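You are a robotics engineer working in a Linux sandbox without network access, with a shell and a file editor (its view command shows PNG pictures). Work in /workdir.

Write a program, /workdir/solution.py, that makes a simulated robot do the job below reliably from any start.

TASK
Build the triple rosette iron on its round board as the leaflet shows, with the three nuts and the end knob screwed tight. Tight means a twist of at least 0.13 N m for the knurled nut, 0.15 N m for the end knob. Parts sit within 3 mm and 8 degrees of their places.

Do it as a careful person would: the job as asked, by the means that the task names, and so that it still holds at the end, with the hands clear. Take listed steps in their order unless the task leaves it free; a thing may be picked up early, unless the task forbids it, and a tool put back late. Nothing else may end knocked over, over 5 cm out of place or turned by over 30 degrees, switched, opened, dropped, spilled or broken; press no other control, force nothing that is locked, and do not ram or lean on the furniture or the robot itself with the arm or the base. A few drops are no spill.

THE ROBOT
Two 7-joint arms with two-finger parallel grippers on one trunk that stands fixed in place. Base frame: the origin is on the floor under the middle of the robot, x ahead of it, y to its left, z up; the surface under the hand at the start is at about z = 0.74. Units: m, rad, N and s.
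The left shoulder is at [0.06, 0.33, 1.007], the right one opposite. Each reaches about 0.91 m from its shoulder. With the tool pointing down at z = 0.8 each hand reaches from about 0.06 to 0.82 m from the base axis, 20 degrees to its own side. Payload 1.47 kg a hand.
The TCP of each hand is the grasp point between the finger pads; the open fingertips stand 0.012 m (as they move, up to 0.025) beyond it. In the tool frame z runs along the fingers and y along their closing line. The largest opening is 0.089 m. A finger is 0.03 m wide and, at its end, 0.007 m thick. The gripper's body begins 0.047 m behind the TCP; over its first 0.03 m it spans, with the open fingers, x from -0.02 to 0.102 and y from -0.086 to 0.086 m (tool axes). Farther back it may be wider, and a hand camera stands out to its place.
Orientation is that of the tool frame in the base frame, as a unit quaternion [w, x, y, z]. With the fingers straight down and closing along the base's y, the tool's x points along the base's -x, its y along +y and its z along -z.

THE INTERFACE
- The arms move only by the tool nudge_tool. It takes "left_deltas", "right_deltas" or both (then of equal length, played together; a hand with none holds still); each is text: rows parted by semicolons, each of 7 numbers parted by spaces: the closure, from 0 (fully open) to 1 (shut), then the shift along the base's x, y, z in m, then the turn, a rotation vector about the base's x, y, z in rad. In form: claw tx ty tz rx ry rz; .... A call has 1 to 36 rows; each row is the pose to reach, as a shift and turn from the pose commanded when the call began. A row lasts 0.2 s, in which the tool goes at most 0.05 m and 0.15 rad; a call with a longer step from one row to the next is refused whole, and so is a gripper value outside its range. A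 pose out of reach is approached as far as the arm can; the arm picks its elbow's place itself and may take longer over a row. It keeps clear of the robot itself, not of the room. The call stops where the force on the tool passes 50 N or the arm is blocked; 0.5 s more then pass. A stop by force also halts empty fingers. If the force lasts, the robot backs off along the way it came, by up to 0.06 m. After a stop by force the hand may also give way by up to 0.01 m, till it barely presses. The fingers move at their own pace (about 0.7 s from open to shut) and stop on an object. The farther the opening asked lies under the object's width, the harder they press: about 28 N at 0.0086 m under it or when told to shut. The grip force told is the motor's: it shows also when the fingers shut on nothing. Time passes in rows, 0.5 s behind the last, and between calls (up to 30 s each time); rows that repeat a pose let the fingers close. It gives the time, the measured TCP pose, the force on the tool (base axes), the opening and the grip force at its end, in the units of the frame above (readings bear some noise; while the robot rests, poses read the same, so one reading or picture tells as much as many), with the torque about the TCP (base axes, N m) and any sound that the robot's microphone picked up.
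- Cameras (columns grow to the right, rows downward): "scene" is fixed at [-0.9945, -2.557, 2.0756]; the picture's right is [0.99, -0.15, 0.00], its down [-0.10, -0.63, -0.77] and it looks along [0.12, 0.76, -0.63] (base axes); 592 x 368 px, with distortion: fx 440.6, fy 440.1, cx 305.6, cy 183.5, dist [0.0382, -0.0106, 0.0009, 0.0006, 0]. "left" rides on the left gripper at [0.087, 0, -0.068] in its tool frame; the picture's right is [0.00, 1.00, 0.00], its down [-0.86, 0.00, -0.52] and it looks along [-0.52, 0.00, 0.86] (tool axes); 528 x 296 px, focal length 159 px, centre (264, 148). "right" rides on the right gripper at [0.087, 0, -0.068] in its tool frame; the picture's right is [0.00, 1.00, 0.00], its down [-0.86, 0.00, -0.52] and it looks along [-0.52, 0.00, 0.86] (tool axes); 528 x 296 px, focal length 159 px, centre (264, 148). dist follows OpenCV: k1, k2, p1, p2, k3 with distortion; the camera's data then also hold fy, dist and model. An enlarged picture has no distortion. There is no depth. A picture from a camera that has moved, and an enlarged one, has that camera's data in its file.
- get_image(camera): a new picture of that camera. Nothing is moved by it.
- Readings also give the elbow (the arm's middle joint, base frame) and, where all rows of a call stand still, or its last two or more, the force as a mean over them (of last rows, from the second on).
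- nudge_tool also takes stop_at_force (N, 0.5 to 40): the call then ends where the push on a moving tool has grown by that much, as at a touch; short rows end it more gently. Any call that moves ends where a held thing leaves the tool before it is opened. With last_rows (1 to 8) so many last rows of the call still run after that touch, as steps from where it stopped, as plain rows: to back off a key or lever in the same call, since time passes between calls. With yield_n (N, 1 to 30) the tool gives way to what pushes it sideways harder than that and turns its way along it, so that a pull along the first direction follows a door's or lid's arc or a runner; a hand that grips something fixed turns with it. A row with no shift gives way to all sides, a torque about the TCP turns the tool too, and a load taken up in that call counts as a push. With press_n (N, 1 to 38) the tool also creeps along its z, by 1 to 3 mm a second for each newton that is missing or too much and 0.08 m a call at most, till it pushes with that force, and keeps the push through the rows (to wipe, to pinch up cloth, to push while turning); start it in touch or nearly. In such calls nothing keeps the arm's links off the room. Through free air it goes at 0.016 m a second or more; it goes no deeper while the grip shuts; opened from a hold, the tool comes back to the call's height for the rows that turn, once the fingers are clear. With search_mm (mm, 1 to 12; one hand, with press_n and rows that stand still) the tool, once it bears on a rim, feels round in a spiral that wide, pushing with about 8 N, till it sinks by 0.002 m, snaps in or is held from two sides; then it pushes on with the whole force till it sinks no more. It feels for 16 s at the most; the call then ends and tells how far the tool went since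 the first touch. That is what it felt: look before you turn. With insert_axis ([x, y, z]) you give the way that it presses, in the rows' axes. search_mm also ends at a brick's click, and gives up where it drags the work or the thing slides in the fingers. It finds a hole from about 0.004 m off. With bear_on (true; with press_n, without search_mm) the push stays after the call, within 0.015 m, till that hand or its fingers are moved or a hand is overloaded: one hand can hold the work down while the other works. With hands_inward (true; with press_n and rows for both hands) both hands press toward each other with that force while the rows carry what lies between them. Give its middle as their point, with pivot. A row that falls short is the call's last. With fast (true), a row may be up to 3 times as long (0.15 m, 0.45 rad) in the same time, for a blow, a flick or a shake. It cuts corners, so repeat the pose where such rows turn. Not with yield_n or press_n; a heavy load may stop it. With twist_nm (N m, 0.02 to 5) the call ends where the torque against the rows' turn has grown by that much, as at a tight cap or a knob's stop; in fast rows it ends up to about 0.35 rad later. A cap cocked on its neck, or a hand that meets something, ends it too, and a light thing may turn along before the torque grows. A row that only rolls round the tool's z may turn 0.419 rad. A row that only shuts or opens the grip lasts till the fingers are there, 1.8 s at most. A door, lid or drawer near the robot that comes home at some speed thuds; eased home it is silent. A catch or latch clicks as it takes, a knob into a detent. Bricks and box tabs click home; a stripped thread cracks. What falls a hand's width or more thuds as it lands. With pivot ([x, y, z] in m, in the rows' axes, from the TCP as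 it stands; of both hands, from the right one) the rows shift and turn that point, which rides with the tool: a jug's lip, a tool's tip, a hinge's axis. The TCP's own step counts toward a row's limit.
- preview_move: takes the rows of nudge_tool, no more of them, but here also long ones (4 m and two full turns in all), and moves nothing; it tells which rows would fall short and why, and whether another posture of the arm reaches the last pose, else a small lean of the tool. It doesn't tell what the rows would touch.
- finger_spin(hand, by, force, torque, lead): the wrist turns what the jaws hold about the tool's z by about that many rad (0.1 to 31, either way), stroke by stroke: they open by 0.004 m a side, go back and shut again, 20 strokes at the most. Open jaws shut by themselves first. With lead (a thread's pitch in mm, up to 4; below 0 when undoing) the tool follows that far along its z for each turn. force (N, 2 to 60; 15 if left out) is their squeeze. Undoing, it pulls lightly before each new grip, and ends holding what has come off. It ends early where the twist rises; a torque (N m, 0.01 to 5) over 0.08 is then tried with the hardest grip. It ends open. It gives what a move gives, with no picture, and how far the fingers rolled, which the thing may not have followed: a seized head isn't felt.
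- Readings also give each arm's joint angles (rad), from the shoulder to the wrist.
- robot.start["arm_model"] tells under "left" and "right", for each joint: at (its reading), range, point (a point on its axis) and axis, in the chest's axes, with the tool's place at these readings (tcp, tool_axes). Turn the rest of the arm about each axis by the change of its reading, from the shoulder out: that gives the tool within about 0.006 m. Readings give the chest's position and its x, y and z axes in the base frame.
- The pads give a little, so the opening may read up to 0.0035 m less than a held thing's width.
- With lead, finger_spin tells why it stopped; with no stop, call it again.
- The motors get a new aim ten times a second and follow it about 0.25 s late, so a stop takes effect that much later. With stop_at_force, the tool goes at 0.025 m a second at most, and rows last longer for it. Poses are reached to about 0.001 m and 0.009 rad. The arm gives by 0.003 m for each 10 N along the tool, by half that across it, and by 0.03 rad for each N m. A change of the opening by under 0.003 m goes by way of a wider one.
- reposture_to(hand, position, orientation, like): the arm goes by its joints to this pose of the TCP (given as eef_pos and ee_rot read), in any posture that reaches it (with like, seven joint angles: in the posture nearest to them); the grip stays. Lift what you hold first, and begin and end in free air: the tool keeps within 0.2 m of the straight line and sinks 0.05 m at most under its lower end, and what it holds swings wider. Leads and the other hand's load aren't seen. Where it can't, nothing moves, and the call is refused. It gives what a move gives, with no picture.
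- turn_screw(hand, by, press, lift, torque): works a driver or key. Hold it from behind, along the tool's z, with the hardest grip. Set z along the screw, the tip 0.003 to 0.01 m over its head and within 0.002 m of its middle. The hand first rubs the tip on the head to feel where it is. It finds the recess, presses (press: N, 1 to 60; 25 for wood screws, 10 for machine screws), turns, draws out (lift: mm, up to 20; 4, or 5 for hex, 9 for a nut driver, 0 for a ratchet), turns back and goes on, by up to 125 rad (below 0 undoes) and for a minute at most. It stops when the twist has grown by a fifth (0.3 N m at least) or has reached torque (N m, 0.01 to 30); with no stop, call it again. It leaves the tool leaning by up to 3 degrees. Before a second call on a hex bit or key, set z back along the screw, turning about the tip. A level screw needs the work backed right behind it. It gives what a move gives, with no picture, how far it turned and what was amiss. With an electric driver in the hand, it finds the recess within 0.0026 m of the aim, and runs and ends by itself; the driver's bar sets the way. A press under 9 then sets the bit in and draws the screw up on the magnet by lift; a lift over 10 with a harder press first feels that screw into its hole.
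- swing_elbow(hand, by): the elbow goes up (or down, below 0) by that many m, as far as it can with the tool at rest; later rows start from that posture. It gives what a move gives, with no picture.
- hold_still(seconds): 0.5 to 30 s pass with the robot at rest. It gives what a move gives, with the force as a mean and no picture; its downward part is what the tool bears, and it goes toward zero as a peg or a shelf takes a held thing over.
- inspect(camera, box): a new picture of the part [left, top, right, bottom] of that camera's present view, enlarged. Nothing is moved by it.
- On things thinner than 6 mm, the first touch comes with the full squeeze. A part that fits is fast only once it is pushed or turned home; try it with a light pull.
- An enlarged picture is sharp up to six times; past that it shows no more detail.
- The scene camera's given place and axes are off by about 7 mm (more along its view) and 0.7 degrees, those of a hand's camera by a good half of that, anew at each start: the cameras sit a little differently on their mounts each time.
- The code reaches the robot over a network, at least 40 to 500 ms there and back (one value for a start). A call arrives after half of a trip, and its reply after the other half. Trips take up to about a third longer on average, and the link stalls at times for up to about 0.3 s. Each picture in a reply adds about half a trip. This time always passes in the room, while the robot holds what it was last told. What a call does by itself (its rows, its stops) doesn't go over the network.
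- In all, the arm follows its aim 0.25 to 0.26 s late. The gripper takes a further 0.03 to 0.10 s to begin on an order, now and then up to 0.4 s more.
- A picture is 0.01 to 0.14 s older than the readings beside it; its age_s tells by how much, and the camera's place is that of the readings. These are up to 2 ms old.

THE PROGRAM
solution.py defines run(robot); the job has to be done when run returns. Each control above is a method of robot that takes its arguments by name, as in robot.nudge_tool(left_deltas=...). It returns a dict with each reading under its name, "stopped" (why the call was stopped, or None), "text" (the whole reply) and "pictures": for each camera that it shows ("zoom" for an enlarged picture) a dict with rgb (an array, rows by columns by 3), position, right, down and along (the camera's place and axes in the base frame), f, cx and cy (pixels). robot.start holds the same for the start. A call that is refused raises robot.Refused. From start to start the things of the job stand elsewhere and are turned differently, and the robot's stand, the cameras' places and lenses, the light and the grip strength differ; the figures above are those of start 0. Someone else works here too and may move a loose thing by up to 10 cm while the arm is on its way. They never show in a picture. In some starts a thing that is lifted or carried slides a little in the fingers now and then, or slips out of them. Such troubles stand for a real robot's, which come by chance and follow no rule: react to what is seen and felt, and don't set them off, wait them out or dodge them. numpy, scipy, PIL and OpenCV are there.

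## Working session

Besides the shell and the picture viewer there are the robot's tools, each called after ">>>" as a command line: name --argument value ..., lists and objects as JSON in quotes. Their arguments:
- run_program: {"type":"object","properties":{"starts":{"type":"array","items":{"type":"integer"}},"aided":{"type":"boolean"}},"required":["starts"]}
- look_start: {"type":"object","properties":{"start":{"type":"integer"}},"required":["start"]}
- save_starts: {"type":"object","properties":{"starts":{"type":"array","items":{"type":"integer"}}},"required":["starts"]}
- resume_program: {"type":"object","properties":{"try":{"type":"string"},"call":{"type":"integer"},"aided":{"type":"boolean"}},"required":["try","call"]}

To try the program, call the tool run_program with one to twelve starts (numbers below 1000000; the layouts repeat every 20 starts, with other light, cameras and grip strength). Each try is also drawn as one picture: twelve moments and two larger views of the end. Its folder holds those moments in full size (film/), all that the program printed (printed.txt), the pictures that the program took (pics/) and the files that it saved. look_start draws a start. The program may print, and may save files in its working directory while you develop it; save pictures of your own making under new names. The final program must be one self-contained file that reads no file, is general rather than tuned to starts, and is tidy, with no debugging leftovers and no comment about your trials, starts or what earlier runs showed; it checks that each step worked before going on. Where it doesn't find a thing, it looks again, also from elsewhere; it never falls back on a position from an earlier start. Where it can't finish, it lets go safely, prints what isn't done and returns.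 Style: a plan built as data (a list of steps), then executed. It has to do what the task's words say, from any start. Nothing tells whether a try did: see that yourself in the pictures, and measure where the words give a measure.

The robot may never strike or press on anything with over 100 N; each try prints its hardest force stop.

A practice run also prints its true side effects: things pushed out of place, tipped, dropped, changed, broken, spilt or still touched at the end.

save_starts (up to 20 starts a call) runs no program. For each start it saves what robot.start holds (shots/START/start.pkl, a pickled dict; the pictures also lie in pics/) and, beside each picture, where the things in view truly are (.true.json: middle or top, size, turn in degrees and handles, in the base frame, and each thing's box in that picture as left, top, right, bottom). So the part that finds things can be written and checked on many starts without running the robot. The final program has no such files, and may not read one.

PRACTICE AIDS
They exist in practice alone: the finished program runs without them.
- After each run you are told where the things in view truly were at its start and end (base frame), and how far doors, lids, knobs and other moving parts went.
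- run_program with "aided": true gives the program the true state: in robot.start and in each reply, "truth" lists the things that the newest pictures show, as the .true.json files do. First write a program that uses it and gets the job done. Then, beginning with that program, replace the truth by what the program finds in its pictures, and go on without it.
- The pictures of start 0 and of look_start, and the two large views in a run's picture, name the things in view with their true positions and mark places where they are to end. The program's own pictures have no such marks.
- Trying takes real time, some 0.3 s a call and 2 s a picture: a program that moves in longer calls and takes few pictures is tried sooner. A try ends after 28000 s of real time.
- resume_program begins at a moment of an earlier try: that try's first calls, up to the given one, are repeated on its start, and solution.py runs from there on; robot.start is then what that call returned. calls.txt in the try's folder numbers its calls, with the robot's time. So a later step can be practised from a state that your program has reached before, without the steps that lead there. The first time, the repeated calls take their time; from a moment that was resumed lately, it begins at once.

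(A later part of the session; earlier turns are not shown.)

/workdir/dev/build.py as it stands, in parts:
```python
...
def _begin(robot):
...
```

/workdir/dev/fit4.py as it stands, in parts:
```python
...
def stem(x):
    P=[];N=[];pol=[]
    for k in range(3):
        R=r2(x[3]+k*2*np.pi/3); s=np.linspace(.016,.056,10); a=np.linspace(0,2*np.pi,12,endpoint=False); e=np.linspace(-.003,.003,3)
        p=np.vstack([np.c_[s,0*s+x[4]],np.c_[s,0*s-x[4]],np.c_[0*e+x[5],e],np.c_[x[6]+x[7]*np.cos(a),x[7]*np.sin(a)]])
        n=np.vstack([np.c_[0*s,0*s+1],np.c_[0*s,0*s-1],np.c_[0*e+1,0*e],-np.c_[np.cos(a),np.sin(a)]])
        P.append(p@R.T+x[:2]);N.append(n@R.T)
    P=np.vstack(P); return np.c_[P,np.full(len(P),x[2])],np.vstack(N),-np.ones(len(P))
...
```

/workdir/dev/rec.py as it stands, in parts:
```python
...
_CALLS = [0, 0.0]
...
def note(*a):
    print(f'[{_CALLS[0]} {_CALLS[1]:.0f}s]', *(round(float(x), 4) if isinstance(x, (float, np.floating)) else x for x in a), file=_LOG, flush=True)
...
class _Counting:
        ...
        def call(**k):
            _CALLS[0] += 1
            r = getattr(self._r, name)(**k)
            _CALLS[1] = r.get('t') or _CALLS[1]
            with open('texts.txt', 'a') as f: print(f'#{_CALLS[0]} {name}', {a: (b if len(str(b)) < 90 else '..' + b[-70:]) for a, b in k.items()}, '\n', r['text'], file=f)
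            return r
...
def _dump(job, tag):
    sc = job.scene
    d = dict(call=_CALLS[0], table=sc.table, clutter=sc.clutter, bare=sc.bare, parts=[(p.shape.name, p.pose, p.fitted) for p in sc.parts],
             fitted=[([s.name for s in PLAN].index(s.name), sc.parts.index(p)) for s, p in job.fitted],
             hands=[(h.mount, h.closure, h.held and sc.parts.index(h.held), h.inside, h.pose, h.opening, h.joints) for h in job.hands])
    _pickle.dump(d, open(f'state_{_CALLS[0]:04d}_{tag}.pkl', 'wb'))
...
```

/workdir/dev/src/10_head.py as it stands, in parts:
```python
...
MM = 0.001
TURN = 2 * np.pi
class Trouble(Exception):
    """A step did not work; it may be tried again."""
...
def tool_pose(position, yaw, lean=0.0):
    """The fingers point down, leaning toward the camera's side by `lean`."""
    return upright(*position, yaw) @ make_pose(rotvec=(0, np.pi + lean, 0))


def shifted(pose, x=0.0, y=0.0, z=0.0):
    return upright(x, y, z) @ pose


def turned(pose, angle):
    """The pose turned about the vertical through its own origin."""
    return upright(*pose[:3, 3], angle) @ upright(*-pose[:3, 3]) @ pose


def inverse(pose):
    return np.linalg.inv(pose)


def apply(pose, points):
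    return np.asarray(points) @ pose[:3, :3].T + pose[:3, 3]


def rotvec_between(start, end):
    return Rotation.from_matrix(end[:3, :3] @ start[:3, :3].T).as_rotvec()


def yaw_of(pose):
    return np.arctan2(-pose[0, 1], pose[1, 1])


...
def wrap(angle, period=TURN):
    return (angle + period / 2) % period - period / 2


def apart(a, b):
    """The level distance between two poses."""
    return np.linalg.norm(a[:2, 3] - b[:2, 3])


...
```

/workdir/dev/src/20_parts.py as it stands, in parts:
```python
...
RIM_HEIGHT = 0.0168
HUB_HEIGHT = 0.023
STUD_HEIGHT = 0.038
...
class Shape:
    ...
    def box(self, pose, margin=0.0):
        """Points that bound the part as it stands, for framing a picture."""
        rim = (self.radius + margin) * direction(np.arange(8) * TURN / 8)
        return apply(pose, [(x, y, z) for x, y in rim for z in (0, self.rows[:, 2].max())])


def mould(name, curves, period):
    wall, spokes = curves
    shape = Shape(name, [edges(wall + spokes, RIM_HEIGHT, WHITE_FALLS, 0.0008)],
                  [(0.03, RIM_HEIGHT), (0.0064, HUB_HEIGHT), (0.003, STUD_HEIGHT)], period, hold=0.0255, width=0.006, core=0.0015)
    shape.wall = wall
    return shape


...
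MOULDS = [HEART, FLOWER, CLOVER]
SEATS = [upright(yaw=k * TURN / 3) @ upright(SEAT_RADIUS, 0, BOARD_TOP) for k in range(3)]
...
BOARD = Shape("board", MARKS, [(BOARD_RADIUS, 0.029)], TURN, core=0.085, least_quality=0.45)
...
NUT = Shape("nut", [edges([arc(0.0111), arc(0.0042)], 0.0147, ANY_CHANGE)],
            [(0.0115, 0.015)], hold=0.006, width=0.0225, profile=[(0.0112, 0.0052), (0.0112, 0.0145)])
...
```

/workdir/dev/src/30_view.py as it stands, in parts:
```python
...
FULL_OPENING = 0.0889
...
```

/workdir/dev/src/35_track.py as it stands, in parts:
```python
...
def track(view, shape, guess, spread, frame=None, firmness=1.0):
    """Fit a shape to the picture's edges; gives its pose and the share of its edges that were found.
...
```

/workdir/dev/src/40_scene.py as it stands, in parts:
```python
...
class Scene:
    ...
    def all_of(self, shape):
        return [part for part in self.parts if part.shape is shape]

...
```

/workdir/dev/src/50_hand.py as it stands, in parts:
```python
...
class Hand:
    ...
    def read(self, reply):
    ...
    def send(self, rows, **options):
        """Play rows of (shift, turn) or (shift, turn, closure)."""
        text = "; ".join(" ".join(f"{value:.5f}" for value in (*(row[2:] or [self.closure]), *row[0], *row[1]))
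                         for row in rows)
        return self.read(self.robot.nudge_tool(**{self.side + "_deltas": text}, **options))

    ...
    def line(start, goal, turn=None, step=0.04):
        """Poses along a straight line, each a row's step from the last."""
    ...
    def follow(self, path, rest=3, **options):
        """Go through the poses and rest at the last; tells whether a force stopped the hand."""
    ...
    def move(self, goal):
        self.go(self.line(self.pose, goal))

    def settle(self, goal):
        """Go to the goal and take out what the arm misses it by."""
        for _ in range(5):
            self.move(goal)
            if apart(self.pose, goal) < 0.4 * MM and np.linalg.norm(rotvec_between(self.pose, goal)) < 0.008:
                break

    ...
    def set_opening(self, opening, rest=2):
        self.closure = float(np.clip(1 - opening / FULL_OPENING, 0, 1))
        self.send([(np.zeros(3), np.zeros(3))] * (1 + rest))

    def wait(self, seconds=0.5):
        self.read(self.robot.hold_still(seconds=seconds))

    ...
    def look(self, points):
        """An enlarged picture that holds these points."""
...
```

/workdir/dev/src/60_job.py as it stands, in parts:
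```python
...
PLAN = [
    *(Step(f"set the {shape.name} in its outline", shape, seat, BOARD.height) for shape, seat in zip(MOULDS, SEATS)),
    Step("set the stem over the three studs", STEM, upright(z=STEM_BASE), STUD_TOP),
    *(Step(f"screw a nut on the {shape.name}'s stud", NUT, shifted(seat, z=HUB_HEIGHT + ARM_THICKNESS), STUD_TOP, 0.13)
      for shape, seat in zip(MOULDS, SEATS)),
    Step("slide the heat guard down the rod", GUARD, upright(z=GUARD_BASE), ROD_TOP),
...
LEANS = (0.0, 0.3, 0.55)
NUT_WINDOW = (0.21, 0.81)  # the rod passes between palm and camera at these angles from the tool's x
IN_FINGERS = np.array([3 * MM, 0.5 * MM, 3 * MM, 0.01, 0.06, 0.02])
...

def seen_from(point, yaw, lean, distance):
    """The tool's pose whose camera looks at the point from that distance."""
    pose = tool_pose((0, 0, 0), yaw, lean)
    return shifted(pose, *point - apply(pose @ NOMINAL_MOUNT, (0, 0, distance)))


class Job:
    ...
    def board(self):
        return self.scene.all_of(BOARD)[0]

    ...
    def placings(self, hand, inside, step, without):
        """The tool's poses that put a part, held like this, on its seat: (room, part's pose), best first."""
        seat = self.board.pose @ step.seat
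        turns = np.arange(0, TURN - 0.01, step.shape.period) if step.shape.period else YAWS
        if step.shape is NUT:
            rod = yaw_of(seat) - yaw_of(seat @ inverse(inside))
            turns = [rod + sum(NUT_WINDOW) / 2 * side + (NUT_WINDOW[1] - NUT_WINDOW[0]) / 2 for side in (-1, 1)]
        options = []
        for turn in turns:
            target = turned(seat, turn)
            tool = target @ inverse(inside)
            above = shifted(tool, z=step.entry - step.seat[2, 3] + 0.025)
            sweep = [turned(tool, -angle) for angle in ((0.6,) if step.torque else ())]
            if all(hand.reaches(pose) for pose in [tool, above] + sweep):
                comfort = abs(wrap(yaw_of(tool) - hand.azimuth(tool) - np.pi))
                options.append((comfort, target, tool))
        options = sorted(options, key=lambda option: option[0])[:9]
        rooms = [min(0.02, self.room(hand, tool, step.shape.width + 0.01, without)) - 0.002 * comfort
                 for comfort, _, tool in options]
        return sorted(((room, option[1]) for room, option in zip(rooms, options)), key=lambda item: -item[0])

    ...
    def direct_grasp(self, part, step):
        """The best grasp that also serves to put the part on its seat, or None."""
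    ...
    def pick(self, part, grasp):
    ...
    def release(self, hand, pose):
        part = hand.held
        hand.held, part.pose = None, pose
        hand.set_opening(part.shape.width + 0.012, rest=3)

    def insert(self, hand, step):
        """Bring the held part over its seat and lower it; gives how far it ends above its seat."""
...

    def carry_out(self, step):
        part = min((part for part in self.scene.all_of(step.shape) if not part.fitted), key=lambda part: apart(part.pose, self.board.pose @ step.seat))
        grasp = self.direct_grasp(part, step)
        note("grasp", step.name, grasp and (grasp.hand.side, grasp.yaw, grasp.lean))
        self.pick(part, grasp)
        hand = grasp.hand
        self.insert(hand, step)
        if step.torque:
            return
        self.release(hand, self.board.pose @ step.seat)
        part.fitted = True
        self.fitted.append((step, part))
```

```bash
cd /workdir/runs/015_start4 && cut -c1-250 log.txt; grep -i 'sound\|heard\|micro' texts.txt | head
```

```text
[160 439s] back [0.5984 0.0972 0.8213] -0.8906 [-0.05  0.18  0.22] [-0.01, -0.03, -0.06] 0.0225 None [([0.595, 0.098, 0.78], -106.0), ([0.598, 0.098, 0.796], 173.0)]
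[162 441s] back [0.5983 0.0973 0.8213] -0.8361 [-0.08 -0.03  0.16] [0.03, 0.03, -0.02] 0.0224 None [([0.595, 0.098, 0.78], -106.0), ([0.598, 0.098, 0.796], 173.0)]
[164 443s] back [0.5983 0.0975 0.8213] -0.7841 [ 0.26 -0.09  0.11] [-0.01, -0.01, 0.03] 0.0221 None [([0.595, 0.098, 0.78], -106.0), ([0.598, 0.098, 0.796], 174.0)]
[166 444s] back [0.5983 0.0976 0.8213] -0.7365 [0.87 0.47 0.4 ] [0.0, 0.03, -0.05] 0.0221 None [([0.595, 0.099, 0.78], -104.0), ([0.598, 0.098, 0.796], 175.0)]
[168 446s] back [0.5986 0.0975 0.8213] -0.6934 [ 0.24  0.32 -0.07] [0.02, -0.03, -0.16] 0.0221 None [([0.595, 0.099, 0.78], -104.0), ([0.598, 0.098, 0.796], 176.0)]
[170 447s] back [0.598  0.0974 0.8213] -0.6429 [ 2.3   1.12 -0.22] [0.04, -0.06, -0.16] 0.0221 None [([0.595, 0.098, 0.78], -104.0), ([0.598, 0.098, 0.796], 177.0)]
[172 449s] back [0.5982 0.0974 0.8213] -0.5904 [ 0.68 -0.53  0.57] [0.01, -0.04, -0.1] 0.0221 None [([0.595, 0.098, 0.78], -104.0), ([0.598, 0.098, 0.796], -180.0)]
[174 450s] back [0.5982 0.0974 0.8213] -0.5429 [ 0.35 -0.37  0.09] [-0.03, -0.05, -0.08] 0.0221 None [([0.595, 0.098, 0.78], -104.0), ([0.598, 0.098, 0.796], -177.0)]
[176 454s] press [0.5991 0.0977 0.8212] -0.5404 [-4.87 -5.02 13.36] [-0.15, 0.09, -0.03] 0.0221 None [([0.595, 0.099, 0.78], -104.0), ([0.599, 0.098, 0.796], -177.0)]
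[178 455s] step [0.5993 0.0976 0.8207] -0.572 [-3.88 -3.92 13.89] [-0.11, 0.09, 0.05] 0.0221 None [([0.596, 0.099, 0.78], -104.0), ([0.599, 0.098, 0.796], -177.0)]
[180 457s] step [0.5995 0.098  0.8203] -0.6112 [-3.09 -2.98 12.15] [-0.1, 0.1, 0.12] 0.0221 None [([0.596, 0.099, 0.78], -104.0), ([0.599, 0.098, 0.796], -178.0)]
[182 458s] step [0.5996 0.0981 0.82  ] -0.6491 [-1.27 -1.96 11.67] [-0.07, 0.05, 0.13] 0.0221 None [([0.596, 0.099, 0.78], -105.0), ([0.599, 0.098, 0.796], -179.0)]
[184 460s] step [0.5997 0.0981 0.8198] -0.6896 [-1.45 -2.23 11.81] [-0.02, 0.02, 0.17] 0.0221 None [([0.596, 0.099, 0.78], -105.0), ([0.599, 0.098, 0.796], 179.0)]
[186 461s] step [0.5998 0.0978 0.8197] -0.7283 [-1.21 -2.52 12.06] [-0.06, 0.06, 0.21] 0.0221 None [([0.596, 0.099, 0.78], -105.0), ([0.599, 0.098, 0.796], 178.0)]
[188 463s] step [0.5999 0.0978 0.8196] -0.7706 [-1.3  -2.68 11.44] [-0.03, 0.04, 0.19] 0.0225 None [([0.596, 0.099, 0.78], -106.0), ([0.6, 0.098, 0.796], 176.0)]
[190 465s] step [0.6    0.0979 0.8193] -0.81 [-3.49 -3.31 12.12] [-0.09, 0.14, 0.15] 0.0225 None [([0.596, 0.099, 0.78], -106.0), ([0.6, 0.098, 0.796], 175.0)]
[192 466s] step [0.6003 0.0978 0.8187] -0.8494 [-3.52 -4.16 11.38] [-0.08, 0.07, 0.16] 0.0225 None [([0.597, 0.099, 0.78], -106.0), ([0.6, 0.098, 0.796], 174.0)]
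[194 468s] step [0.6002 0.0978 0.8183] -0.8888 [-3.73 -4.09 10.31] [-0.09, 0.04, 0.15] 0.0228 None [([0.597, 0.099, 0.78], -106.0), ([0.6, 0.099, 0.796], 174.0)]
[196 470s] step [0.6    0.0979 0.8179] -0.9317 [-2.41 -2.21  9.93] [-0.05, 0.05, 0.17] 0.0228 None [([0.597, 0.099, 0.78], -106.0), ([0.6, 0.099, 0.796], 174.0)]
[198 471s] step [0.6    0.0979 0.8176] -0.9738 [-1.49 -3.23  9.36] [-0.08, 0.04, 0.13] 0.0228 None [([0.597, 0.099, 0.78], -106.0), ([0.6, 0.099, 0.796], 174.0)]
[200 473s] wait [0.6    0.098  0.8176] -0.9765 [-1.48 -2.91  9.5 ] [-0.05, 0.05, 0.09] 0.0228 None [([0.597, 0.1, 0.78], -106.0), ([0.6, 0.099, 0.796], 174.0)]
```

```bash
cd /workdir/dev
tail -1 ../runs/012_start4/calls.txt; cat > m2.py <<'E'

def run(robot):
    robot, job = _begin(robot)
    hand = job.hands[1]
    hand.closure = 1 - 0.031 / FULL_OPENING
    Z = np.zeros(3)
    def show(tag):
        r = hand.reply
        v = hand.look(BOARD.box(job.board.pose))
        tr = robot.get_image(camera='right')['truth']
        rod = apply(inverse(hand.pose), [0.5441, 0.1052, 0.92])
        note(tag, round(np.arctan2(rod[1], rod[0]), 3), hand.force, r['right_torque'], [(t['centre'], t['yaw'], t['tilt']) for t in tr if t['name'][:5] in ('three',)])
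        return abs(r['right_torque'][2]) > 0.07 or np.linalg.norm(hand.force) > 1.2 or any(t['tilt'] > 0 for t in tr if t['name'][:5] in ('three',))
    start = hand.pose.copy()
    hand.move(turned(start, 0.1))
    for k in range(12):
        hand.send([(Z, np.array([0, 0, -0.04]))] * 3)
        if show('cw'): break
    hand.move(turned(start, 0.55))
    for k in range(12):
        hand.send([(Z, np.array([0, 0, 0.04]))] * 3)
        if show('ccw'): break
E
python build.py m2.py ../runs/009_start4/state_0158_step4.pkl
```

```text
204 450.4 s get_image
resume at call 158
```

>>> resume_program --try "012_start4" --call 204 --aided true

```text
start 4: the program ran to its end; ended at 487 s after 53 calls; force stops 0; side effects: none; picture: runs/016_start4/film.png
truly, at the start (base frame, m): rosette board middle [0.545, 0.104, 0.754], turned -97.0 degrees; heart batter mould middle [0.7, 0.344, 0.759], turned -38.0 degrees; flower batter mould middle [0.435, 0.32, 0.759], turned 28.0 degrees; clover batter mould middle [0.56, 0.307, 0.759], turned 104.0 degrees; three-armed stem middle [0.623, -0.091, 0.812], turned 24.0 degrees; heat guard middle [0.414, -0.35, 0.747], turned -26.0 degrees; wooden grip middle [0.392, -0.038, 0.78], turned -107.0 degrees; knurled nut middle [0.336, 0.053, 0.747], turned -107.0 degrees; knurled nut middle [0.363, 0.132, 0.747], turned 119.0 degrees; knurled nut middle [0.452, -0.065, 0.747], turned 51.0 degrees; end knob middle [0.481, -0.29, 0.75], turned -166.0 degrees; piston rod middle [0.505, -0.358, 0.798], turned 90.0 degrees; pump spring middle [0.585, -0.36, 0.762], turned 90.0 degrees; pump lid middle [0.485, -0.48, 0.751], turned -90.0 degrees; rosette iron leaflet middle [0.832, -0.002, 0.873], turned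 -88.0 degrees; pump body middle [0.595, -0.48, 0.806], turned -90.0 degrees
truly, at the end (base frame, m): rosette board middle [0.545, 0.104, 0.754], turned -97.0 degrees; heart batter mould middle [0.594, 0.098, 0.78], turned -107.0 degrees; flower batter mould middle [0.525, 0.155, 0.78], turned 22.0 degrees; clover batter mould middle [0.511, 0.062, 0.78], turned 81.0 degrees; three-armed stem middle [0.54, 0.116, 0.857], turned 22.0 degrees; heat guard middle [0.414, -0.35, 0.747], turned -26.0 degrees; wooden grip middle [0.392, -0.038, 0.78], turned -107.0 degrees; knurled nut middle [0.597, 0.097, 0.796], turned 171.0 degrees; end knob middle [0.481, -0.29, 0.75], turned -166.0 degrees; rosette iron leaflet middle [0.832, -0.002, 0.873], turned -88.0 degrees; wheel spacer middle [0.425, 0.62, 0.745], turned 134.0 degrees; thumb nut middle [0.48, 0.555, 0.75], turned 90.0 degrees; wheel spacer middle [0.425, 0.68, 0.745], turned 123.0 degrees; docker frame middle [0.55, 0.724, 0.842], turned -90.0 degrees
```

```bash
cd /workdir/runs/016_start4 && cut -c1-250 log.txt
```

```text
[162 453s] cw -0.862 [-0.05  0.02  0.09] [0.03, 0.04, 0.01] [([0.54, 0.116, 0.857], 21.0, 0)]
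[165 454s] cw -0.9 [-0.22  0.12 -0.02] [0.01, 0.0, 0.0] [([0.54, 0.116, 0.857], 21.0, 0)]
[168 456s] cw -0.949 [-0.3  -0.08  0.61] [0.02, 0.03, 0.01] [([0.54, 0.116, 0.857], 21.0, 0)]
[171 458s] cw -0.979 [ 0.5  -0.77 -0.37] [0.05, 0.0, 0.06] [([0.54, 0.116, 0.857], 21.0, 0)]
[174 460s] cw -1.016 [ 1.04 -2.19  0.68] [0.17, 0.08, 0.13] [([0.541, 0.118, 0.858], 22.0, 1)]
[178 466s] ccw 0.382 [-0.05 -0.2  -0.03] [-0.01, 0.0, -0.02] [([0.54, 0.116, 0.857], 22.0, 0)]
[181 468s] ccw 0.419 [-0.17  0.13 -0.27] [-0.01, 0.01, -0.01] [([0.54, 0.116, 0.857], 22.0, 0)]
[184 470s] ccw 0.46 [-0.14  0.14  0.01] [-0.02, 0.0, -0.01] [([0.54, 0.116, 0.857], 22.0, 0)]
[187 471s] ccw 0.504 [-0.08  0.4   0.06] [0.04, 0.02, 0.03] [([0.54, 0.116, 0.857], 22.0, 0)]
[190 473s] ccw 0.545 [-0.16  0.25  0.01] [0.01, 0.02, 0.02] [([0.54, 0.116, 0.857], 22.0, 0)]
[193 475s] ccw 0.583 [-0.17  0.36  0.  ] [0.01, 0.01, 0.01] [([0.54, 0.116, 0.857], 22.0, 0)]
[196 477s] ccw 0.629 [-0.2   0.08  0.19] [0.01, 0.0, -0.02] [([0.54, 0.116, 0.857], 22.0, 0)]
[199 479s] ccw 0.668 [-0.27 -0.17  0.39] [0.01, -0.02, -0.01] [([0.54, 0.116, 0.857], 22.0, 0)]
[202 481s] ccw 0.717 [ 0.04  0.32 -0.21] [-0.03, -0.02, 0.02] [([0.54, 0.116, 0.857], 22.0, 0)]
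[205 483s] ccw 0.759 [ 0.14 -0.19 -0.15] [-0.02, 0.0, 0.0] [([0.54, 0.116, 0.857], 22.0, 0)]
[208 485s] ccw 0.802 [-0.07  0.   -0.03] [0.06, 0.02, 0.01] [([0.54, 0.116, 0.857], 22.0, 0)]
[211 487s] ccw 0.847 [-0.22  0.15  0.23] [0.0, -0.02, -0.01] [([0.54, 0.116, 0.857], 22.0, 0)]
```

```bash
cd /workdir/dev && cat > m2.py <<'E'

def run(robot):
    robot, job = _begin(robot)
    hand = job.hands[1]
    hand.closure = 1 - 0.031 / FULL_OPENING
    hand.wait()
    def rod():
        r = apply(inverse(hand.pose), [0.5441, 0.1052, 0.929]); return round(np.arctan2(r[1], r[0]), 3), 1000 * r
    start = hand.pose.copy(); a0 = rod()[0]
    for a in (-0.9, -0.3, -0.15, 0, 0.15, 0.3, 0.9):
        hand.move(shifted(hand.pose, z=0.838 - hand.pose[2, 3]))
        hand.settle(shifted(turned(start, a - a0), z=0.838 - start[2, 3]))
        t = hand.follow(hand.line(hand.pose, shifted(hand.pose, z=-0.024), step=0.001), rest=2, stop_at_force=2.5)
        note(a, t, hand.pose[:3, 3], rod(), hand.force)
    hand.move(shifted(hand.pose, z=0.838 - hand.pose[2, 3]))
E
python build.py m2.py ../runs/009_start4/state_0158_step4.pkl
```

```text
resume at call 158
```

>>> resume_program --try "012_start4" --call 204

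```text
start 4: the program ran to its end; ended at 543 s after 43 calls; force stops 0; side effects: none; picture: runs/017_start4/film.png
truly, at the start (base frame, m): rosette board middle [0.545, 0.104, 0.754], turned -97.0 degrees; heart batter mould middle [0.7, 0.344, 0.759], turned -38.0 degrees; flower batter mould middle [0.435, 0.32, 0.759], turned 28.0 degrees; clover batter mould middle [0.56, 0.307, 0.759], turned 104.0 degrees; three-armed stem middle [0.623, -0.091, 0.812], turned 24.0 degrees; heat guard middle [0.414, -0.35, 0.747], turned -26.0 degrees; wooden grip middle [0.392, -0.038, 0.78], turned -107.0 degrees; knurled nut middle [0.336, 0.053, 0.747], turned -107.0 degrees; knurled nut middle [0.363, 0.132, 0.747], turned 119.0 degrees; knurled nut middle [0.452, -0.065, 0.747], turned 51.0 degrees; end knob middle [0.481, -0.29, 0.75], turned -166.0 degrees; piston rod middle [0.505, -0.358, 0.798], turned 90.0 degrees; pump spring middle [0.585, -0.36, 0.762], turned 90.0 degrees; pump lid middle [0.485, -0.48, 0.751], turned -90.0 degrees; rosette iron leaflet middle [0.832, -0.002, 0.873], turned -88.0 degrees; pump body middle [0.595, -0.48, 0.806], turned -90.0 degrees
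truly, at the end (base frame, m): rosette board middle [0.545, 0.104, 0.754], turned -97.0 degrees; heart batter mould middle [0.594, 0.098, 0.78], turned -107.0 degrees; flower batter mould middle [0.526, 0.155, 0.78], turned 22.0 degrees; clover batter mould middle [0.511, 0.063, 0.78], turned 81.0 degrees; three-armed stem middle [0.54, 0.116, 0.857], turned 22.0 degrees; heat guard middle [0.414, -0.35, 0.747], turned -26.0 degrees; wooden grip middle [0.392, -0.038, 0.78], turned -107.0 degrees; knurled nut middle [0.597, 0.097, 0.796], turned 171.0 degrees; end knob middle [0.481, -0.29, 0.75], turned -166.0 degrees; rosette iron leaflet middle [0.832, -0.002, 0.873], turned -88.0 degrees; wheel spacer middle [0.425, 0.62, 0.745], turned 134.0 degrees; thumb nut middle [0.48, 0.555, 0.75], turned 90.0 degrees; wheel spacer middle [0.425, 0.68, 0.745], turned 123.0 degrees; docker frame middle [0.55, 0.724, 0.842], turned -90.0 degrees
```

```bash
cd /workdir/runs/017_start4 && cut -c1-250 log.txt
```

```text
[163 462s] -0.9 False [0.597  0.099  0.8139] (np.float64(-0.905), array([  32.7387,  -41.6969, -115.2146])) [-0.58  0.14  0.82]
[170 478s] -0.3 False [0.5973 0.0976 0.8129] (np.float64(-0.288), array([  50.4789,  -14.955 , -116.5995])) [-0.12 -0.16  0.1 ]
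[177 493s] -0.15 False [0.5971 0.0982 0.8138] (np.float64(-0.15), array([  52.1781,   -7.8998, -115.5166])) [0.69 0.75 0.27]
[184 506s] 0 True [0.597  0.0972 0.8261] (np.float64(0.039), array([  52.6588,    2.0719, -103.313 ])) [-0.1 -0.2 -0.5]
[190 520s] 0.15 False [0.5983 0.0986 0.8134] (np.float64(0.157), array([  53.2202,    8.4094, -115.9373])) [ 0.3  -0.8   0.22]
[195 532s] 0.3 False [0.5981 0.0977 0.8152] (np.float64(0.334), array([  50.1934,   17.4281, -114.4534])) [-0.05 -0.08  0.05]
[200 542s] 0.9 True [0.5972 0.0966 0.8277] (np.float64(0.952), array([  30.5825,   42.9374, -101.8644])) [ 2.3  0.7 -1.1]
```

```bash
cd /workdir/dev
python - <<'E'
p='src/20_parts.py'; s=open(p).read()
s=s.replace("HUB_HEIGHT = 0.023","HUB_HEIGHT = 0.024").replace("hold=0.0255, width=0.006","hold=0.026, width=0.006")
open(p,'w').write(s)
p='src/60_job.py'; s=open(p).read()
s=s.replace("NUT_WINDOW = (0.21, 0.81)","NUT_WINDOW = (0.19, 0.87)")
s=s.replace("((0.6,) if step.torque else ())","((stroke_span(step.shape),) if step.torque else ())")
s=s.replace('''def seen_from(''','''def stroke_span(shape):
    return NUT_WINDOW[1] - NUT_WINDOW[0] if shape is NUT else 2.0


def seen_from(''')
a=s.index('    def carry_out')
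s=s[:a]+'''    def skew_of(self, hand, step):
        """How far the mould under a nut is turned from its outline."""
        shape, seat = min(zip(MOULDS, SEATS), key=lambda pair: apart(pair[1], step.seat))
        seat = self.board.pose @ seat
        view = hand.look(shape.box(seat, 0.006))
        pose, quality = track(view, shape, seat, (1.5 * MM, 1.5 * MM, 0, 0, 0, 0.2))
        note("skew", view.index, quality, np.degrees(wrap(yaw_of(pose) - yaw_of(seat))), 1000 * (pose - seat)[:2, 3])
        return wrap(yaw_of(pose) - yaw_of(seat))

    def screw(self, hand, step):
        """Run the held nut or knob down and tighten it. The thread drags a mould round, so that is set straight first."""
        seat = self.board.pose @ step.seat
        strokes = Strokes(hand, tool_pose((*seat[:2, 3], hand.pose[2, 3]), yaw_of(hand.pose)), step.shape,
                          travel=(hand.pose @ hand.inside - seat)[2, 3])
        hand.held = None
        strokes.run_down()
        for _ in range(4):
            if step.shape is not NUT or abs(self.skew_of(hand, step)) < 0.06:
                break
            for _ in range(3):
                strokes.loosen()
                if self.skew_of(hand, step) > 0:
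                    break
            strokes.run_down(press=0.007)
        strokes.tighten(step.torque)
        if step.shape is NUT:
            self.skew_of(hand, step)

    def carry_out(self, step):
        part = min((part for part in self.scene.all_of(step.shape) if not part.fitted), key=lambda part: apart(part.pose, self.board.pose @ step.seat))
        grasp = self.direct_grasp(part, step)
        note("grasp", step.name, grasp and (grasp.hand.side, grasp.yaw, grasp.lean))
        self.pick(part, grasp)
        hand = grasp.hand
        self.insert(hand, step)
        if step.torque:
            self.screw(hand, step)
            part.pose = self.board.pose @ step.seat
        else:
            self.release(hand, self.board.pose @ step.seat)
        part.fitted = True
        self.fitted.append((step, part))
'''
open(p,'w').write(s)
E
cat > src/55_strokes.py <<'E'

class Strokes:
    """Turns a nut or knob as fingers do: shut, turn, open, turn back. `home` is where a tightening stroke begins."""

    PITCH = 0.001

    def __init__(self, hand, home, shape, travel):
        self.hand, self.home, self.span, self.travel = hand, home, stroke_span(shape), travel
        self.apart = 1 - (shape.width + 0.009) / FULL_OPENING
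        self.turned = 0.0

    def pose(self, angle, depth=0.0):
        followed = np.clip(self.PITCH * self.turned / TURN, 0, self.travel)
        return shifted(turned(self.home, -angle), z=-depth - followed)

    def angles(self, start, end, pace):
        """A sweep of the wrist that ends with a row at rest."""
        return [*np.linspace(start, end, int(np.ceil(self.span / pace)) + 1)[1:], end]

    def play(self, stations, **options):
        """Go through (angle, depth, closure); tells whether the twist ended the call. The hand ends open."""
        hand = self.hand
        if abs(wrap(yaw_of(hand.pose) - yaw_of(self.pose(stations[0][0])))) > 0.05:
            hand.move(self.pose(stations[0][0]))
        poses = [self.pose(angle, depth) for angle, depth, _ in stations]
        reply = hand.send([(pose[:3, 3] - hand.pose[:3, 3], rotvec_between(hand.pose, pose), station[2])
                           for pose, station in zip(poses, stations)], **options)
        note("play", len(stations), options, round(self.turned / TURN, 2), hand.pose[:3, 3], wrap(yaw_of(self.home) - yaw_of(hand.pose)), hand.force, reply[hand.side + "_torque"], hand.opening, (reply["stopped"] or "")[:60])
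        hand.closure = self.apart
        if reply["stopped"]:
            hand.set_opening((1 - self.apart) * FULL_OPENING, rest=1)
        return bool(reply["stopped"])

    def stroke(self, pace, press=0.0):
        pressing = [(0, press, 1)] * 2 if press else []
        easing = [(self.span, 0, 1)] * 2 if press else []
        return ([(0, 0, 1)] + pressing + [(angle, press, 1) for angle in self.angles(0, self.span, pace)] + easing
                + [(self.span, 0, self.apart)] + [(angle, 0, self.apart) for angle in self.angles(self.span, 0, 0.41)])

    def resists(self, twist):
        """Whether a slow stroke meets this twist."""
        return self.play(self.stroke(self.span / 12), twist_nm=twist)

    def run_down(self, press=0.0):
        """Turn until it is snug, bearing down by `press` (m) if what it is screwed on has to stay as it is."""
        stroke = self.stroke(0.15 if press else 0.41, press)
        count = 1 if press else 36 // len(stroke)
        while self.turned < TURN * (self.travel / self.PITCH + 3):
            if not self.play(stroke * count, twist_nm=0.11):
                self.turned += count * self.span
            elif self.resists(0.11):
                return
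            else:
                self.turned += self.span
        raise Trouble("the thread does not come to an end")

    def loosen(self):
        self.play([(self.span, 0, 1)] + [(angle, 0, 1) for angle in self.angles(self.span, 0, 0.15)] + [(0, 0, self.apart)] * 2)
        self.turned -= self.span

    def tighten(self, torque):
        """Turn until the twist is well over the torque; the pads slip at not much more."""
        for extra in (0.09, 0.09, 0.07, 0.055, 0.04, 0.03):
            if self.resists(torque + extra):
                return
        raise Trouble("it does not get tight")
E
cat > m2.py <<'E'

def run(robot):
    robot, job = _begin(robot)
    hand = job.hands[1]; part = hand.held; step = PLAN[4]
    home = hand.pose.copy(); hand.wait()
    seat = job.board.pose @ step.seat
    st = Strokes(hand, tool_pose((*seat[:2, 3], 0.8215), yaw_of(home) + 0.02), NUT, 0.0001)
    hand.held = None; hand.closure = st.apart
    for _ in range(4):
        if abs(job.skew_of(hand, step)) < 0.06: break
        for _ in range(3):
            st.loosen()
            if job.skew_of(hand, step) > 0: break
        st.run_down(press=0.007)
    st.tighten(step.torque); job.skew_of(hand, step)
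    part.pose = seat; part.fitted = True; job.fitted.append((step, part))
    _CALLS[0] += 204 - 158
    _dump(job, 'step4')
    for i, step in list(enumerate(PLAN))[5:]:
        try: job.carry_out(step)
        except Trouble as t: note('trouble', t); return
        _dump(job, f'step{i}')
E
python build.py m2.py ../runs/009_start4/state_0158_step4.pkl
```

```text
resume at call 158
```

>>> resume_program --try "012_start4" --call 204

```text
start 4: the program ran to its end; ended at 1130 s after 187 calls; force stops 0; side effects: ri spider is still touched; picture: runs/018_start4/film.png
truly, at the start (base frame, m): rosette board middle [0.545, 0.104, 0.754], turned -97.0 degrees; heart batter mould middle [0.7, 0.344, 0.759], turned -38.0 degrees; flower batter mould middle [0.435, 0.32, 0.759], turned 28.0 degrees; clover batter mould middle [0.56, 0.307, 0.759], turned 104.0 degrees; three-armed stem middle [0.623, -0.091, 0.812], turned 24.0 degrees; heat guard middle [0.414, -0.35, 0.747], turned -26.0 degrees; wooden grip middle [0.392, -0.038, 0.78], turned -107.0 degrees; knurled nut middle [0.336, 0.053, 0.747], turned -107.0 degrees; knurled nut middle [0.363, 0.132, 0.747], turned 119.0 degrees; knurled nut middle [0.452, -0.065, 0.747], turned 51.0 degrees; end knob middle [0.481, -0.29, 0.75], turned -166.0 degrees; piston rod middle [0.505, -0.358, 0.798], turned 90.0 degrees; pump spring middle [0.585, -0.36, 0.762], turned 90.0 degrees; pump lid middle [0.485, -0.48, 0.751], turned -90.0 degrees; rosette iron leaflet middle [0.832, -0.002, 0.873], turned -88.0 degrees; pump body middle [0.595, -0.48, 0.806], turned -90.0 degrees
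truly, at the end (base frame, m): rosette board middle [0.543, 0.101, 0.754], turned -107.0 degrees; heart batter mould middle [0.591, 0.086, 0.78], turned -101.0 degrees; flower batter mould middle [0.531, 0.153, 0.78], turned 15.0 degrees; clover batter mould middle [0.503, 0.065, 0.78], turned 66.0 degrees; three-armed stem middle [0.539, 0.112, 0.857], turned 13.0 degrees; heat guard middle [0.414, -0.35, 0.747], turned -26.0 degrees; wooden grip middle [0.392, -0.038, 0.78], turned -107.0 degrees; knurled nut middle [0.503, 0.065, 0.796], turned 176.0 degrees; knurled nut middle [0.531, 0.153, 0.796], turned 84.0 degrees; knurled nut middle [0.594, 0.085, 0.796], turned 175.0 degrees; end knob middle [0.481, -0.29, 0.75], turned -166.0 degrees; rosette iron leaflet middle [0.832, -0.002, 0.873], turned -88.0 degrees; wheel spacer middle [0.425, 0.62, 0.745], turned 134.0 degrees; thumb nut middle [0.48, 0.555, 0.75], turned 90.0 degrees; piston rod middle [0.505, -0.358, 0.798], turned 90.0 degrees; wheel spacer middle [0.425, 0.68, 0.745], turned 123.0 degrees
```

```bash
cd /workdir/runs/018_start4 && grep -v 'play 32.* $' log.txt | cut -c1-210; grep -i 'sound\|heard\|micro' texts.txt | head
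```

```text
[160 451s] skew 0 0.4897 -9.5666 [-1.3811  1.5329]
[161 454s] play 9 {} 0.0 [0.5995 0.0953 0.8219] 0.0019 [ 0.97  0.25 -0.08] [0.02, 0.01, -0.01] 0.0312 
[162 454s] skew 1 0.3995 -6.2466 [-1.2754  1.0355]
[164 460s] play 9 {} -0.11 [0.5983 0.0945 0.8214] 0.0039 [ 0.33  0.77 -0.04] [0.01, -0.03, 0.02] 0.0312 
[165 460s] skew 2 0.3823 -4.1309 [-0.8525 -0.4532]
[167 466s] play 9 {} -0.22 [0.5988 0.096  0.8215] -0.0024 [-0.19 -0.1   0.  ] [0.02, 0.04, 0.03] 0.0312 
[168 466s] skew 3 0.3687 6.6961 [-0.1982  0.1269]
[169 472s] play 15 {'twist_nm': 0.11} -0.32 [0.5994 0.095  0.8218] -0.0044 [-0.3  0.  -1. ] [0.0, 0.02, 0.01] 0.0312 
[170 475s] play 15 {'twist_nm': 0.11} -0.22 [0.5992 0.0965 0.8213] 0.68 [-1.1  0.   0.7] [0.01, -0.05, -0.03] 0.022 stopped in row 11 (right hand): the torque grew by the amoun
[173 480s] play 18 {'twist_nm': 0.11} -0.22 [0.5983 0.0958 0.8216] 0.0749 [-0.5 -0.8  0.5] [0.02, 0.01, 0.05] 0.022 stopped in row 4 (right hand): the torque grew by the amount
[175 481s] skew 4 0.3865 4.2127 [-1.0477  0.134 ]
[177 487s] play 9 {} -0.22 [0.5988 0.096  0.822 ] 0.0039 [ 0.06  0.03 -0.18] [-0.01, 0.02, 0.03] 0.0313 
[178 487s] skew 5 0.3849 8.034 [-1.4421  1.3012]
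[179 491s] play 15 {'twist_nm': 0.11} -0.32 [0.5988 0.0959 0.8214] -0.0004 [ 0.  -1.2  0.2] [-0.01, -0.03, 0.01] 0.0313 
[180 493s] play 15 {'twist_nm': 0.11} -0.22 [0.5994 0.0965 0.8216] 0.0019 [ 0.1 -0.7  0.9] [-0.03, 0.01, 0.0] 0.0221 stopped in row 3 (right hand): the torque grew by the amount
[182 499s] play 18 {'twist_nm': 0.11} -0.22 [0.5992 0.0958 0.8221] -0.0004 [-0.6 -1.2 -0.3] [-0.01, -0.01, -0.02] 0.032 
[183 501s] play 15 {'twist_nm': 0.11} -0.11 [0.5998 0.0952 0.8194] 0.2942 [-1.1 -0.2 -0.6] [-0.07, -0.01, 0.03] 0.0222 stopped in row 7 (right hand): the torque grew by the amount
[186 509s] play 18 {'twist_nm': 0.11} -0.11 [0.5992 0.0958 0.8215] -0.0024 [ 0.5  0.5 -0.3] [-0.07, 0.02, -0.06] 0.0321 
[187 511s] play 15 {'twist_nm': 0.11} -0.0 [0.6006 0.0955 0.8194] 0.3176 [-0.5 -0.2 -0.3] [-0.06, 0.0, -0.01] 0.0221 stopped in row 7 (right hand): the torque grew by the amount
[190 520s] play 18 {'twist_nm': 0.11} -0.0 [0.599  0.0956 0.8214] -0.0024 [ 0.  -0.1 -0.1] [0.01, 0.03, 0.0] 0.032 
[191 521s] play 15 {'twist_nm': 0.11} 0.11 [0.5988 0.0954 0.8212] -0.0024 [ 0.4 -0.4  0. ] [-0.07, 0.02, 0.01] 0.0228 stopped in row 3 (right hand): the torque grew by the amount
[193 525s] play 18 {'twist_nm': 0.11} 0.11 [0.5991 0.0959 0.8213] 0.3069 [-0.9 -0.1  0.4] [0.02, -0.01, -0.01] 0.0219 stopped in row 8 (right hand): the torque grew by the amount
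[195 526s] skew 6 0.4227 5.2533 [-1.3147  1.008 ]
[197 532s] play 9 {} 0.11 [0.5979 0.0969 0.8212] 0.0019 [ 0.4   0.14 -0.33] [-0.01, 0.0, -0.01] 0.0311 
[198 532s] skew 7 0.373 8.0817 [-1.2622  1.5215]
[199 535s] play 15 {'twist_nm': 0.11} -0.0 [0.5993 0.0938 0.8188] 0.6756 [-1.5  0.1  0.2] [0.01, -0.01, -0.02] 0.0316 stopped in row 12 (right hand): the torque grew by the amoun
[202 541s] play 18 {'twist_nm': 0.11} -0.0 [0.5995 0.0957 0.8217] 0.2544 [0.3 0.2 1.1] [-0.01, 0.04, -0.02] 0.0219 stopped in row 7 (right hand): the torque grew by the amount
[204 542s] skew 8 0.3817 4.9695 [-0.506   0.3783]
[206 548s] play 9 {} -0.0 [0.5995 0.0952 0.8207] -0.0024 [-0.13  0.21  0.45] [0.01, 0.02, -0.01] 0.0315 
[207 548s] skew 9 0.3904 8.0277 [-0.8091  0.9784]
[208 549s] play 15 {'twist_nm': 0.11} -0.11 [0.5998 0.0959 0.8213] -0.0024 [0.2 0.  0.2] [0.07, -0.06, -0.08] 0.0221 stopped in row 2 (right hand): the torque grew by the amount
[210 552s] play 18 {'twist_nm': 0.11} -0.11 [0.5984 0.0958 0.8214] 0.1016 [ 0.1  0.9 -0.6] [0.08, 0.02, -0.05] 0.022 stopped in row 4 (right hand): the torque grew by the amount
[213 559s] play 18 {'twist_nm': 0.22} -0.11 [0.5991 0.0961 0.8215] -0.0024 [ 0.2 -0.1 -0.6] [0.02, 0.03, 0.01] 0.0307 
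[214 562s] play 18 {'twist_nm': 0.22} -0.11 [0.5974 0.096  0.8211] 0.3898 [0.4 0.7 0.6] [0.0, 0.04, -0.04] 0.0225 stopped in row 9 (right hand): the torque grew by the amount
[216 564s] skew 10 0.4372 3.0432 [-0.3324 -0.7433]
[262 564s] grasp screw a nut on the flower mould's stud ('left', np.float64(2.6179938779914944), 0.0)
[267 579s] measure 11 nut 0.7826 [0.3631 0.1321 0.7402] -0.0 3.7681
[269 580s] measure 12 nut 0.8597 [0.3629 0.1326 0.7402] -0.0 0.6013
[272 587s] grip 0.0218 27.3 [ 0.2843  0.1832 -1.2174]
[273 587s] measure 13 nut 0.9613 [0.363  0.1331 0.7402] -0.0 0.4817
[276 593s] board 14 0.5531 [0.5447 0.1049 0.7402] -0.168 [-0.4935  1.7074]
[277 593s] held 15 0.9386 [-0.0639 -0.0455  0.1247] [-0.0003  0.0098  0.    ]
[282 603s] insert True [ 0.2425 -0.2622  6.7811] [ 0.8  0.1 -0.2]
[302 766s] play 18 {'twist_nm': 0.11} 6.93 [0.5262 0.1559 0.818 ] 0.0 [-1.  -0.4 -0.4] [-0.02, -0.03, 0.02] 0.0313 
[307 786s] play 18 {'twist_nm': 0.11} 7.47 [0.5254 0.1552 0.8185] 0.0 [ 0.6 -0.3 -0.4] [0.02, 0.0, 0.01] 0.0311 
[308 792s] play 32 {'twist_nm': 0.11} 7.58 [0.5252 0.1559 0.8181] -0.0023 [ 0.3 -0.1 -0.5] [-0.07, 0.02, 0.01] 0.0229 stopped in row 17 (left hand): the torque grew by the amount
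[310 795s] play 18 {'twist_nm': 0.11} 7.58 [0.5257 0.1554 0.8179] 0.1719 [ 0.  -0.3  0.4] [0.1, 0.09, 0.05] 0.0221 stopped in row 5 (left hand): the torque grew by the amount 
[312 796s] skew 16 0.4584 -6.8936 [ 1.7524 -0.3123]
[314 802s] play 9 {} 7.58 [0.5265 0.1556 0.8181] 0.002 [-0.51 -0.27  0.11] [0.03, -0.01, -0.02] 0.0313 
[315 802s] skew 17 0.539 -5.6515 [ 0.2355 -1.1479]
[317 807s] play 9 {} 7.47 [0.5262 0.1564 0.8178] 0.0059 [-0.45  0.09 -0.12] [0.02, 0.01, 0.0] 0.0313 
[318 807s] skew 18 0.5576 -6.3733 [1.3439 0.3457]
[320 813s] play 9 {} 7.36 [0.5246 0.1558 0.8188] 0.0 [-0.08 -0.1   0.08] [-0.02, 0.01, 0.02] 0.0313 
[321 813s] skew 19 0.5115 -1.5102 [0.1215 0.2443]
[322 816s] play 15 {'twist_nm': 0.11} 7.25 [0.5264 0.1551 0.8178] 0.6776 [ 0.3 -0.3  0.1] [0.0, -0.03, 0.04] 0.0313 stopped in row 12 (left hand): the torque grew by the amount
[325 825s] play 18 {'twist_nm': 0.11} 7.25 [0.5248 0.1561 0.8179] 0.002 [-0.4 -0.1 -0.8] [0.0, -0.02, -0.02] 0.0313 
[326 829s] play 15 {'twist_nm': 0.11} 7.36 [0.5268 0.156  0.8173] -0.0023 [-0.8 -0.3  0. ] [-0.02, 0.03, -0.02] 0.032 
[327 831s] play 15 {'twist_nm': 0.11} 7.47 [0.5263 0.1558 0.818 ] 0.0 [-0.2  0.  -0.4] [0.05, -0.04, -0.05] 0.0221 stopped in row 4 (left hand): the torque grew by the amount 
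[329 837s] play 18 {'twist_nm': 0.11} 7.47 [0.5261 0.1559 0.8173] 0.002 [-0.3  0.2 -0.7] [-0.01, -0.01, -0.02] 0.0313 
[330 839s] play 15 {'twist_nm': 0.11} 7.58 [0.5258 0.1554 0.8142] -0.0003 [-1.3  2.7  1.9] [0.11, 0.0, 0.04] 0.0214 stopped in row 4 (left hand): the torque grew by the amount 
[332 844s] play 18 {'twist_nm': 0.11} 7.58 [0.5257 0.1558 0.8179] -0.0062 [0.4 0.4 0.4] [-0.03, 0.0, 0.02] 0.031 
[333 847s] play 15 {'twist_nm': 0.11} 7.68 [0.5272 0.1559 0.817 ] 0.0652 [-1.5 -0.6 -0.4] [-0.05, -0.01, -0.05] 0.0221 stopped in row 5 (left hand): the torque grew by the amount 
[336 854s] play 18 {'twist_nm': 0.11} 7.68 [0.5263 0.1554 0.8176] -0.0043 [-0.7 -0.5 -0.1] [-0.02, 0.02, -0.02] 0.0311 
[337 856s] play 15 {'twist_nm': 0.11} 7.79 [0.5271 0.1562 0.816 ] 0.0836 [-0.7 -0.4  0. ] [0.05, 0.01, 0.0] 0.022 stopped in row 5 (left hand): the torque grew by the amount 
[340 860s] play 18 {'twist_nm': 0.11} 7.79 [0.5258 0.1554 0.818 ] 0.0507 [-1.6  0.1 -0.2] [0.03, 0.03, -0.04] 0.0222 stopped in row 4 (left hand): the torque grew by the amount 
[342 861s] skew 20 0.4733 -2.0496 [ 2.86   -0.3427]
[344 864s] play 18 {'twist_nm': 0.22} 7.79 [0.5265 0.1561 0.8183] 0.1016 [0.2 0.5 0.4] [0.0, -0.01, -0.01] 0.0219 stopped in row 5 (left hand): the torque grew by the amount 
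[346 866s] skew 21 0.4412 -3.2523 [ 3.1727 -0.4595]
[346 866s] grasp screw a nut on the clover mould's stud ('right', np.float64(4.1887902047863905), 0.0)
[351 880s] measure 22 nut 0.7935 [0.3357 0.0538 0.7402] 0.0 4.6719
[353 882s] measure 23 nut 0.8261 [0.3358 0.0538 0.7402] 0.0 0.116
[356 888s] grip 0.0228 23.4 [ 0.4564  1.4087 -0.8174]
[357 888s] measure 24 nut 0.8825 [0.3353 0.0534 0.7402] 0.0 0.7128
[360 894s] board 25 0.3898 [0.5422 0.1025 0.7402] -0.2567 [-2.5048 -2.3869]
[361 894s] held 26 0.9355 [0.1488 0.023  0.0297] [-0.0002  0.0166 -0.    ]
[365 901s] insert True [ 0.0862 -0.138   6.6981] [ 0.3  0.2 -0.7]
[383 1066s] play 32 {'twist_nm': 0.11} 7.36 [0.5039 0.0634 0.8181] 0.0082 [-0.9  0.8  1.4] [0.04, -0.02, 0.03] 0.0218 stopped in row 3 (right hand): the torque grew by the amount
[385 1072s] play 18 {'twist_nm': 0.11} 7.36 [0.5038 0.065  0.8177] 0.0 [ 0.4 -0.3  0.1] [0.03, -0.05, -0.02] 0.031 
[391 1130s] trouble the thread does not come to an end
```

```bash
cd /workdir/runs/018_start4 && ls -la --time-style=full-iso solution.py log.txt | cut -c30-; grep -A40 '^\[365' log.txt | cut -c1-150 | tail -16; grep -v '^#\|^left_\|^right_\|^chest\|^ t:\|joints allow' texts.txt | cut -c1-110 | sed 's/[0-9.]\+/N/g' | sort | uniq -c | sort -rn | head
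```

```text
67 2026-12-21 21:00:09.331085566 +0000 log.txt
94 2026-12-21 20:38:35.512688154 +0000 solution.py
[376 1006s] play 32 {'twist_nm': 0.11} 4.33 [0.5039 0.0644 0.8209] -0.0044 [ 0.2 -0.2  0. ] [-0.01, -0.02, 0.01] 0.0315 
[377 1016s] play 32 {'twist_nm': 0.11} 4.76 [0.5046 0.0641 0.8199] 0.0019 [ 0.1 -0.4 -0.6] [0.03, 0.02, -0.02] 0.032 
[378 1025s] play 32 {'twist_nm': 0.11} 5.19 [0.5042 0.0631 0.8198] -0.0044 [-0.2  0.1 -0.2] [-0.01, 0.02, -0.01] 0.0316 
[379 1035s] play 32 {'twist_nm': 0.11} 5.63 [0.5031 0.0643 0.8195] 0.0044 [-0.1  0.3 -0.3] [-0.01, -0.01, -0.02] 0.0313 
[380 1044s] play 32 {'twist_nm': 0.11} 6.06 [0.5046 0.0644 0.8183] 0.0 [-0.7 -0.3  0.2] [-0.01, 0.0, 0.01] 0.0307 
[381 1055s] play 32 {'twist_nm': 0.11} 6.49 [0.5043 0.0642 0.8188] 0.0 [-0.1  0.4 -0.1] [0.02, 0.0, 0.02] 0.0321 
[382 1065s] play 32 {'twist_nm': 0.11} 6.93 [0.5047 0.0637 0.8183] -0.0019 [ 0.3 -0.8  0.4] [-0.01, 0.02, -0.01] 0.0321 
[383 1066s] play 32 {'twist_nm': 0.11} 7.36 [0.5039 0.0634 0.8181] 0.0082 [-0.9  0.8  1.4] [0.04, -0.02, 0.03] 0.0218 stopped in row 3 (right hand): t
[385 1072s] play 18 {'twist_nm': 0.11} 7.36 [0.5038 0.065  0.8177] 0.0 [ 0.4 -0.3  0.1] [0.03, -0.05, -0.02] 0.031 
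[386 1081s] play 32 {'twist_nm': 0.11} 7.47 [0.5035 0.0638 0.8193] 0.0 [-0.5  0.2 -0.4] [0.02, 0.02, 0.0] 0.0316 
[387 1091s] play 32 {'twist_nm': 0.11} 7.9 [0.5046 0.063  0.8182] 0.0044 [-0.4  0.2 -1.2] [0.01, 0.02, 0.01] 0.0316 
[388 1100s] play 32 {'twist_nm': 0.11} 8.33 [0.5043 0.0654 0.818 ] 0.0 [-0.2 -0.1  0.2] [0.03, 0.0, -0.02] 0.0316 
[389 1110s] play 32 {'twist_nm': 0.11} 8.77 [0.5047 0.0634 0.8189] 0.0 [-0.7 -0.6 -0.4] [-0.02, 0.02, 0.0] 0.0316 
[390 1120s] play 32 {'twist_nm': 0.11} 9.2 [0.5037 0.0636 0.8173] 0.0 [ 0.2 -0.6  0.3] [0.03, 0.06, -0.01] 0.0316 
[391 1130s] play 32 {'twist_nm': 0.11} 9.63 [0.5048 0.0641 0.8186] -0.0025 [0.3 0.4 0.8] [0.02, -0.01, 0.02] 0.0316 
[391 1130s] trouble the thread does not come to an end
     27  N times; it has an f, cx and cy of its own
     11 stopped in row N (right hand): the torque grew by the amount asked; the commanded pose is now the measured one
     11 stopped in row N (left hand): the torque grew by the amount asked; the commanded pose is now the measured one
      2 stopped in row N (right hand): the torque grew by the amount asked; the commanded pose is now the measured on
      1 stopped in row N (right hand): the force on the tool changed by as much as was asked; the commanded pose now l
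      1 stopped in row N (left hand): the force on the tool changed by as much as was asked; the commanded pose now li
```

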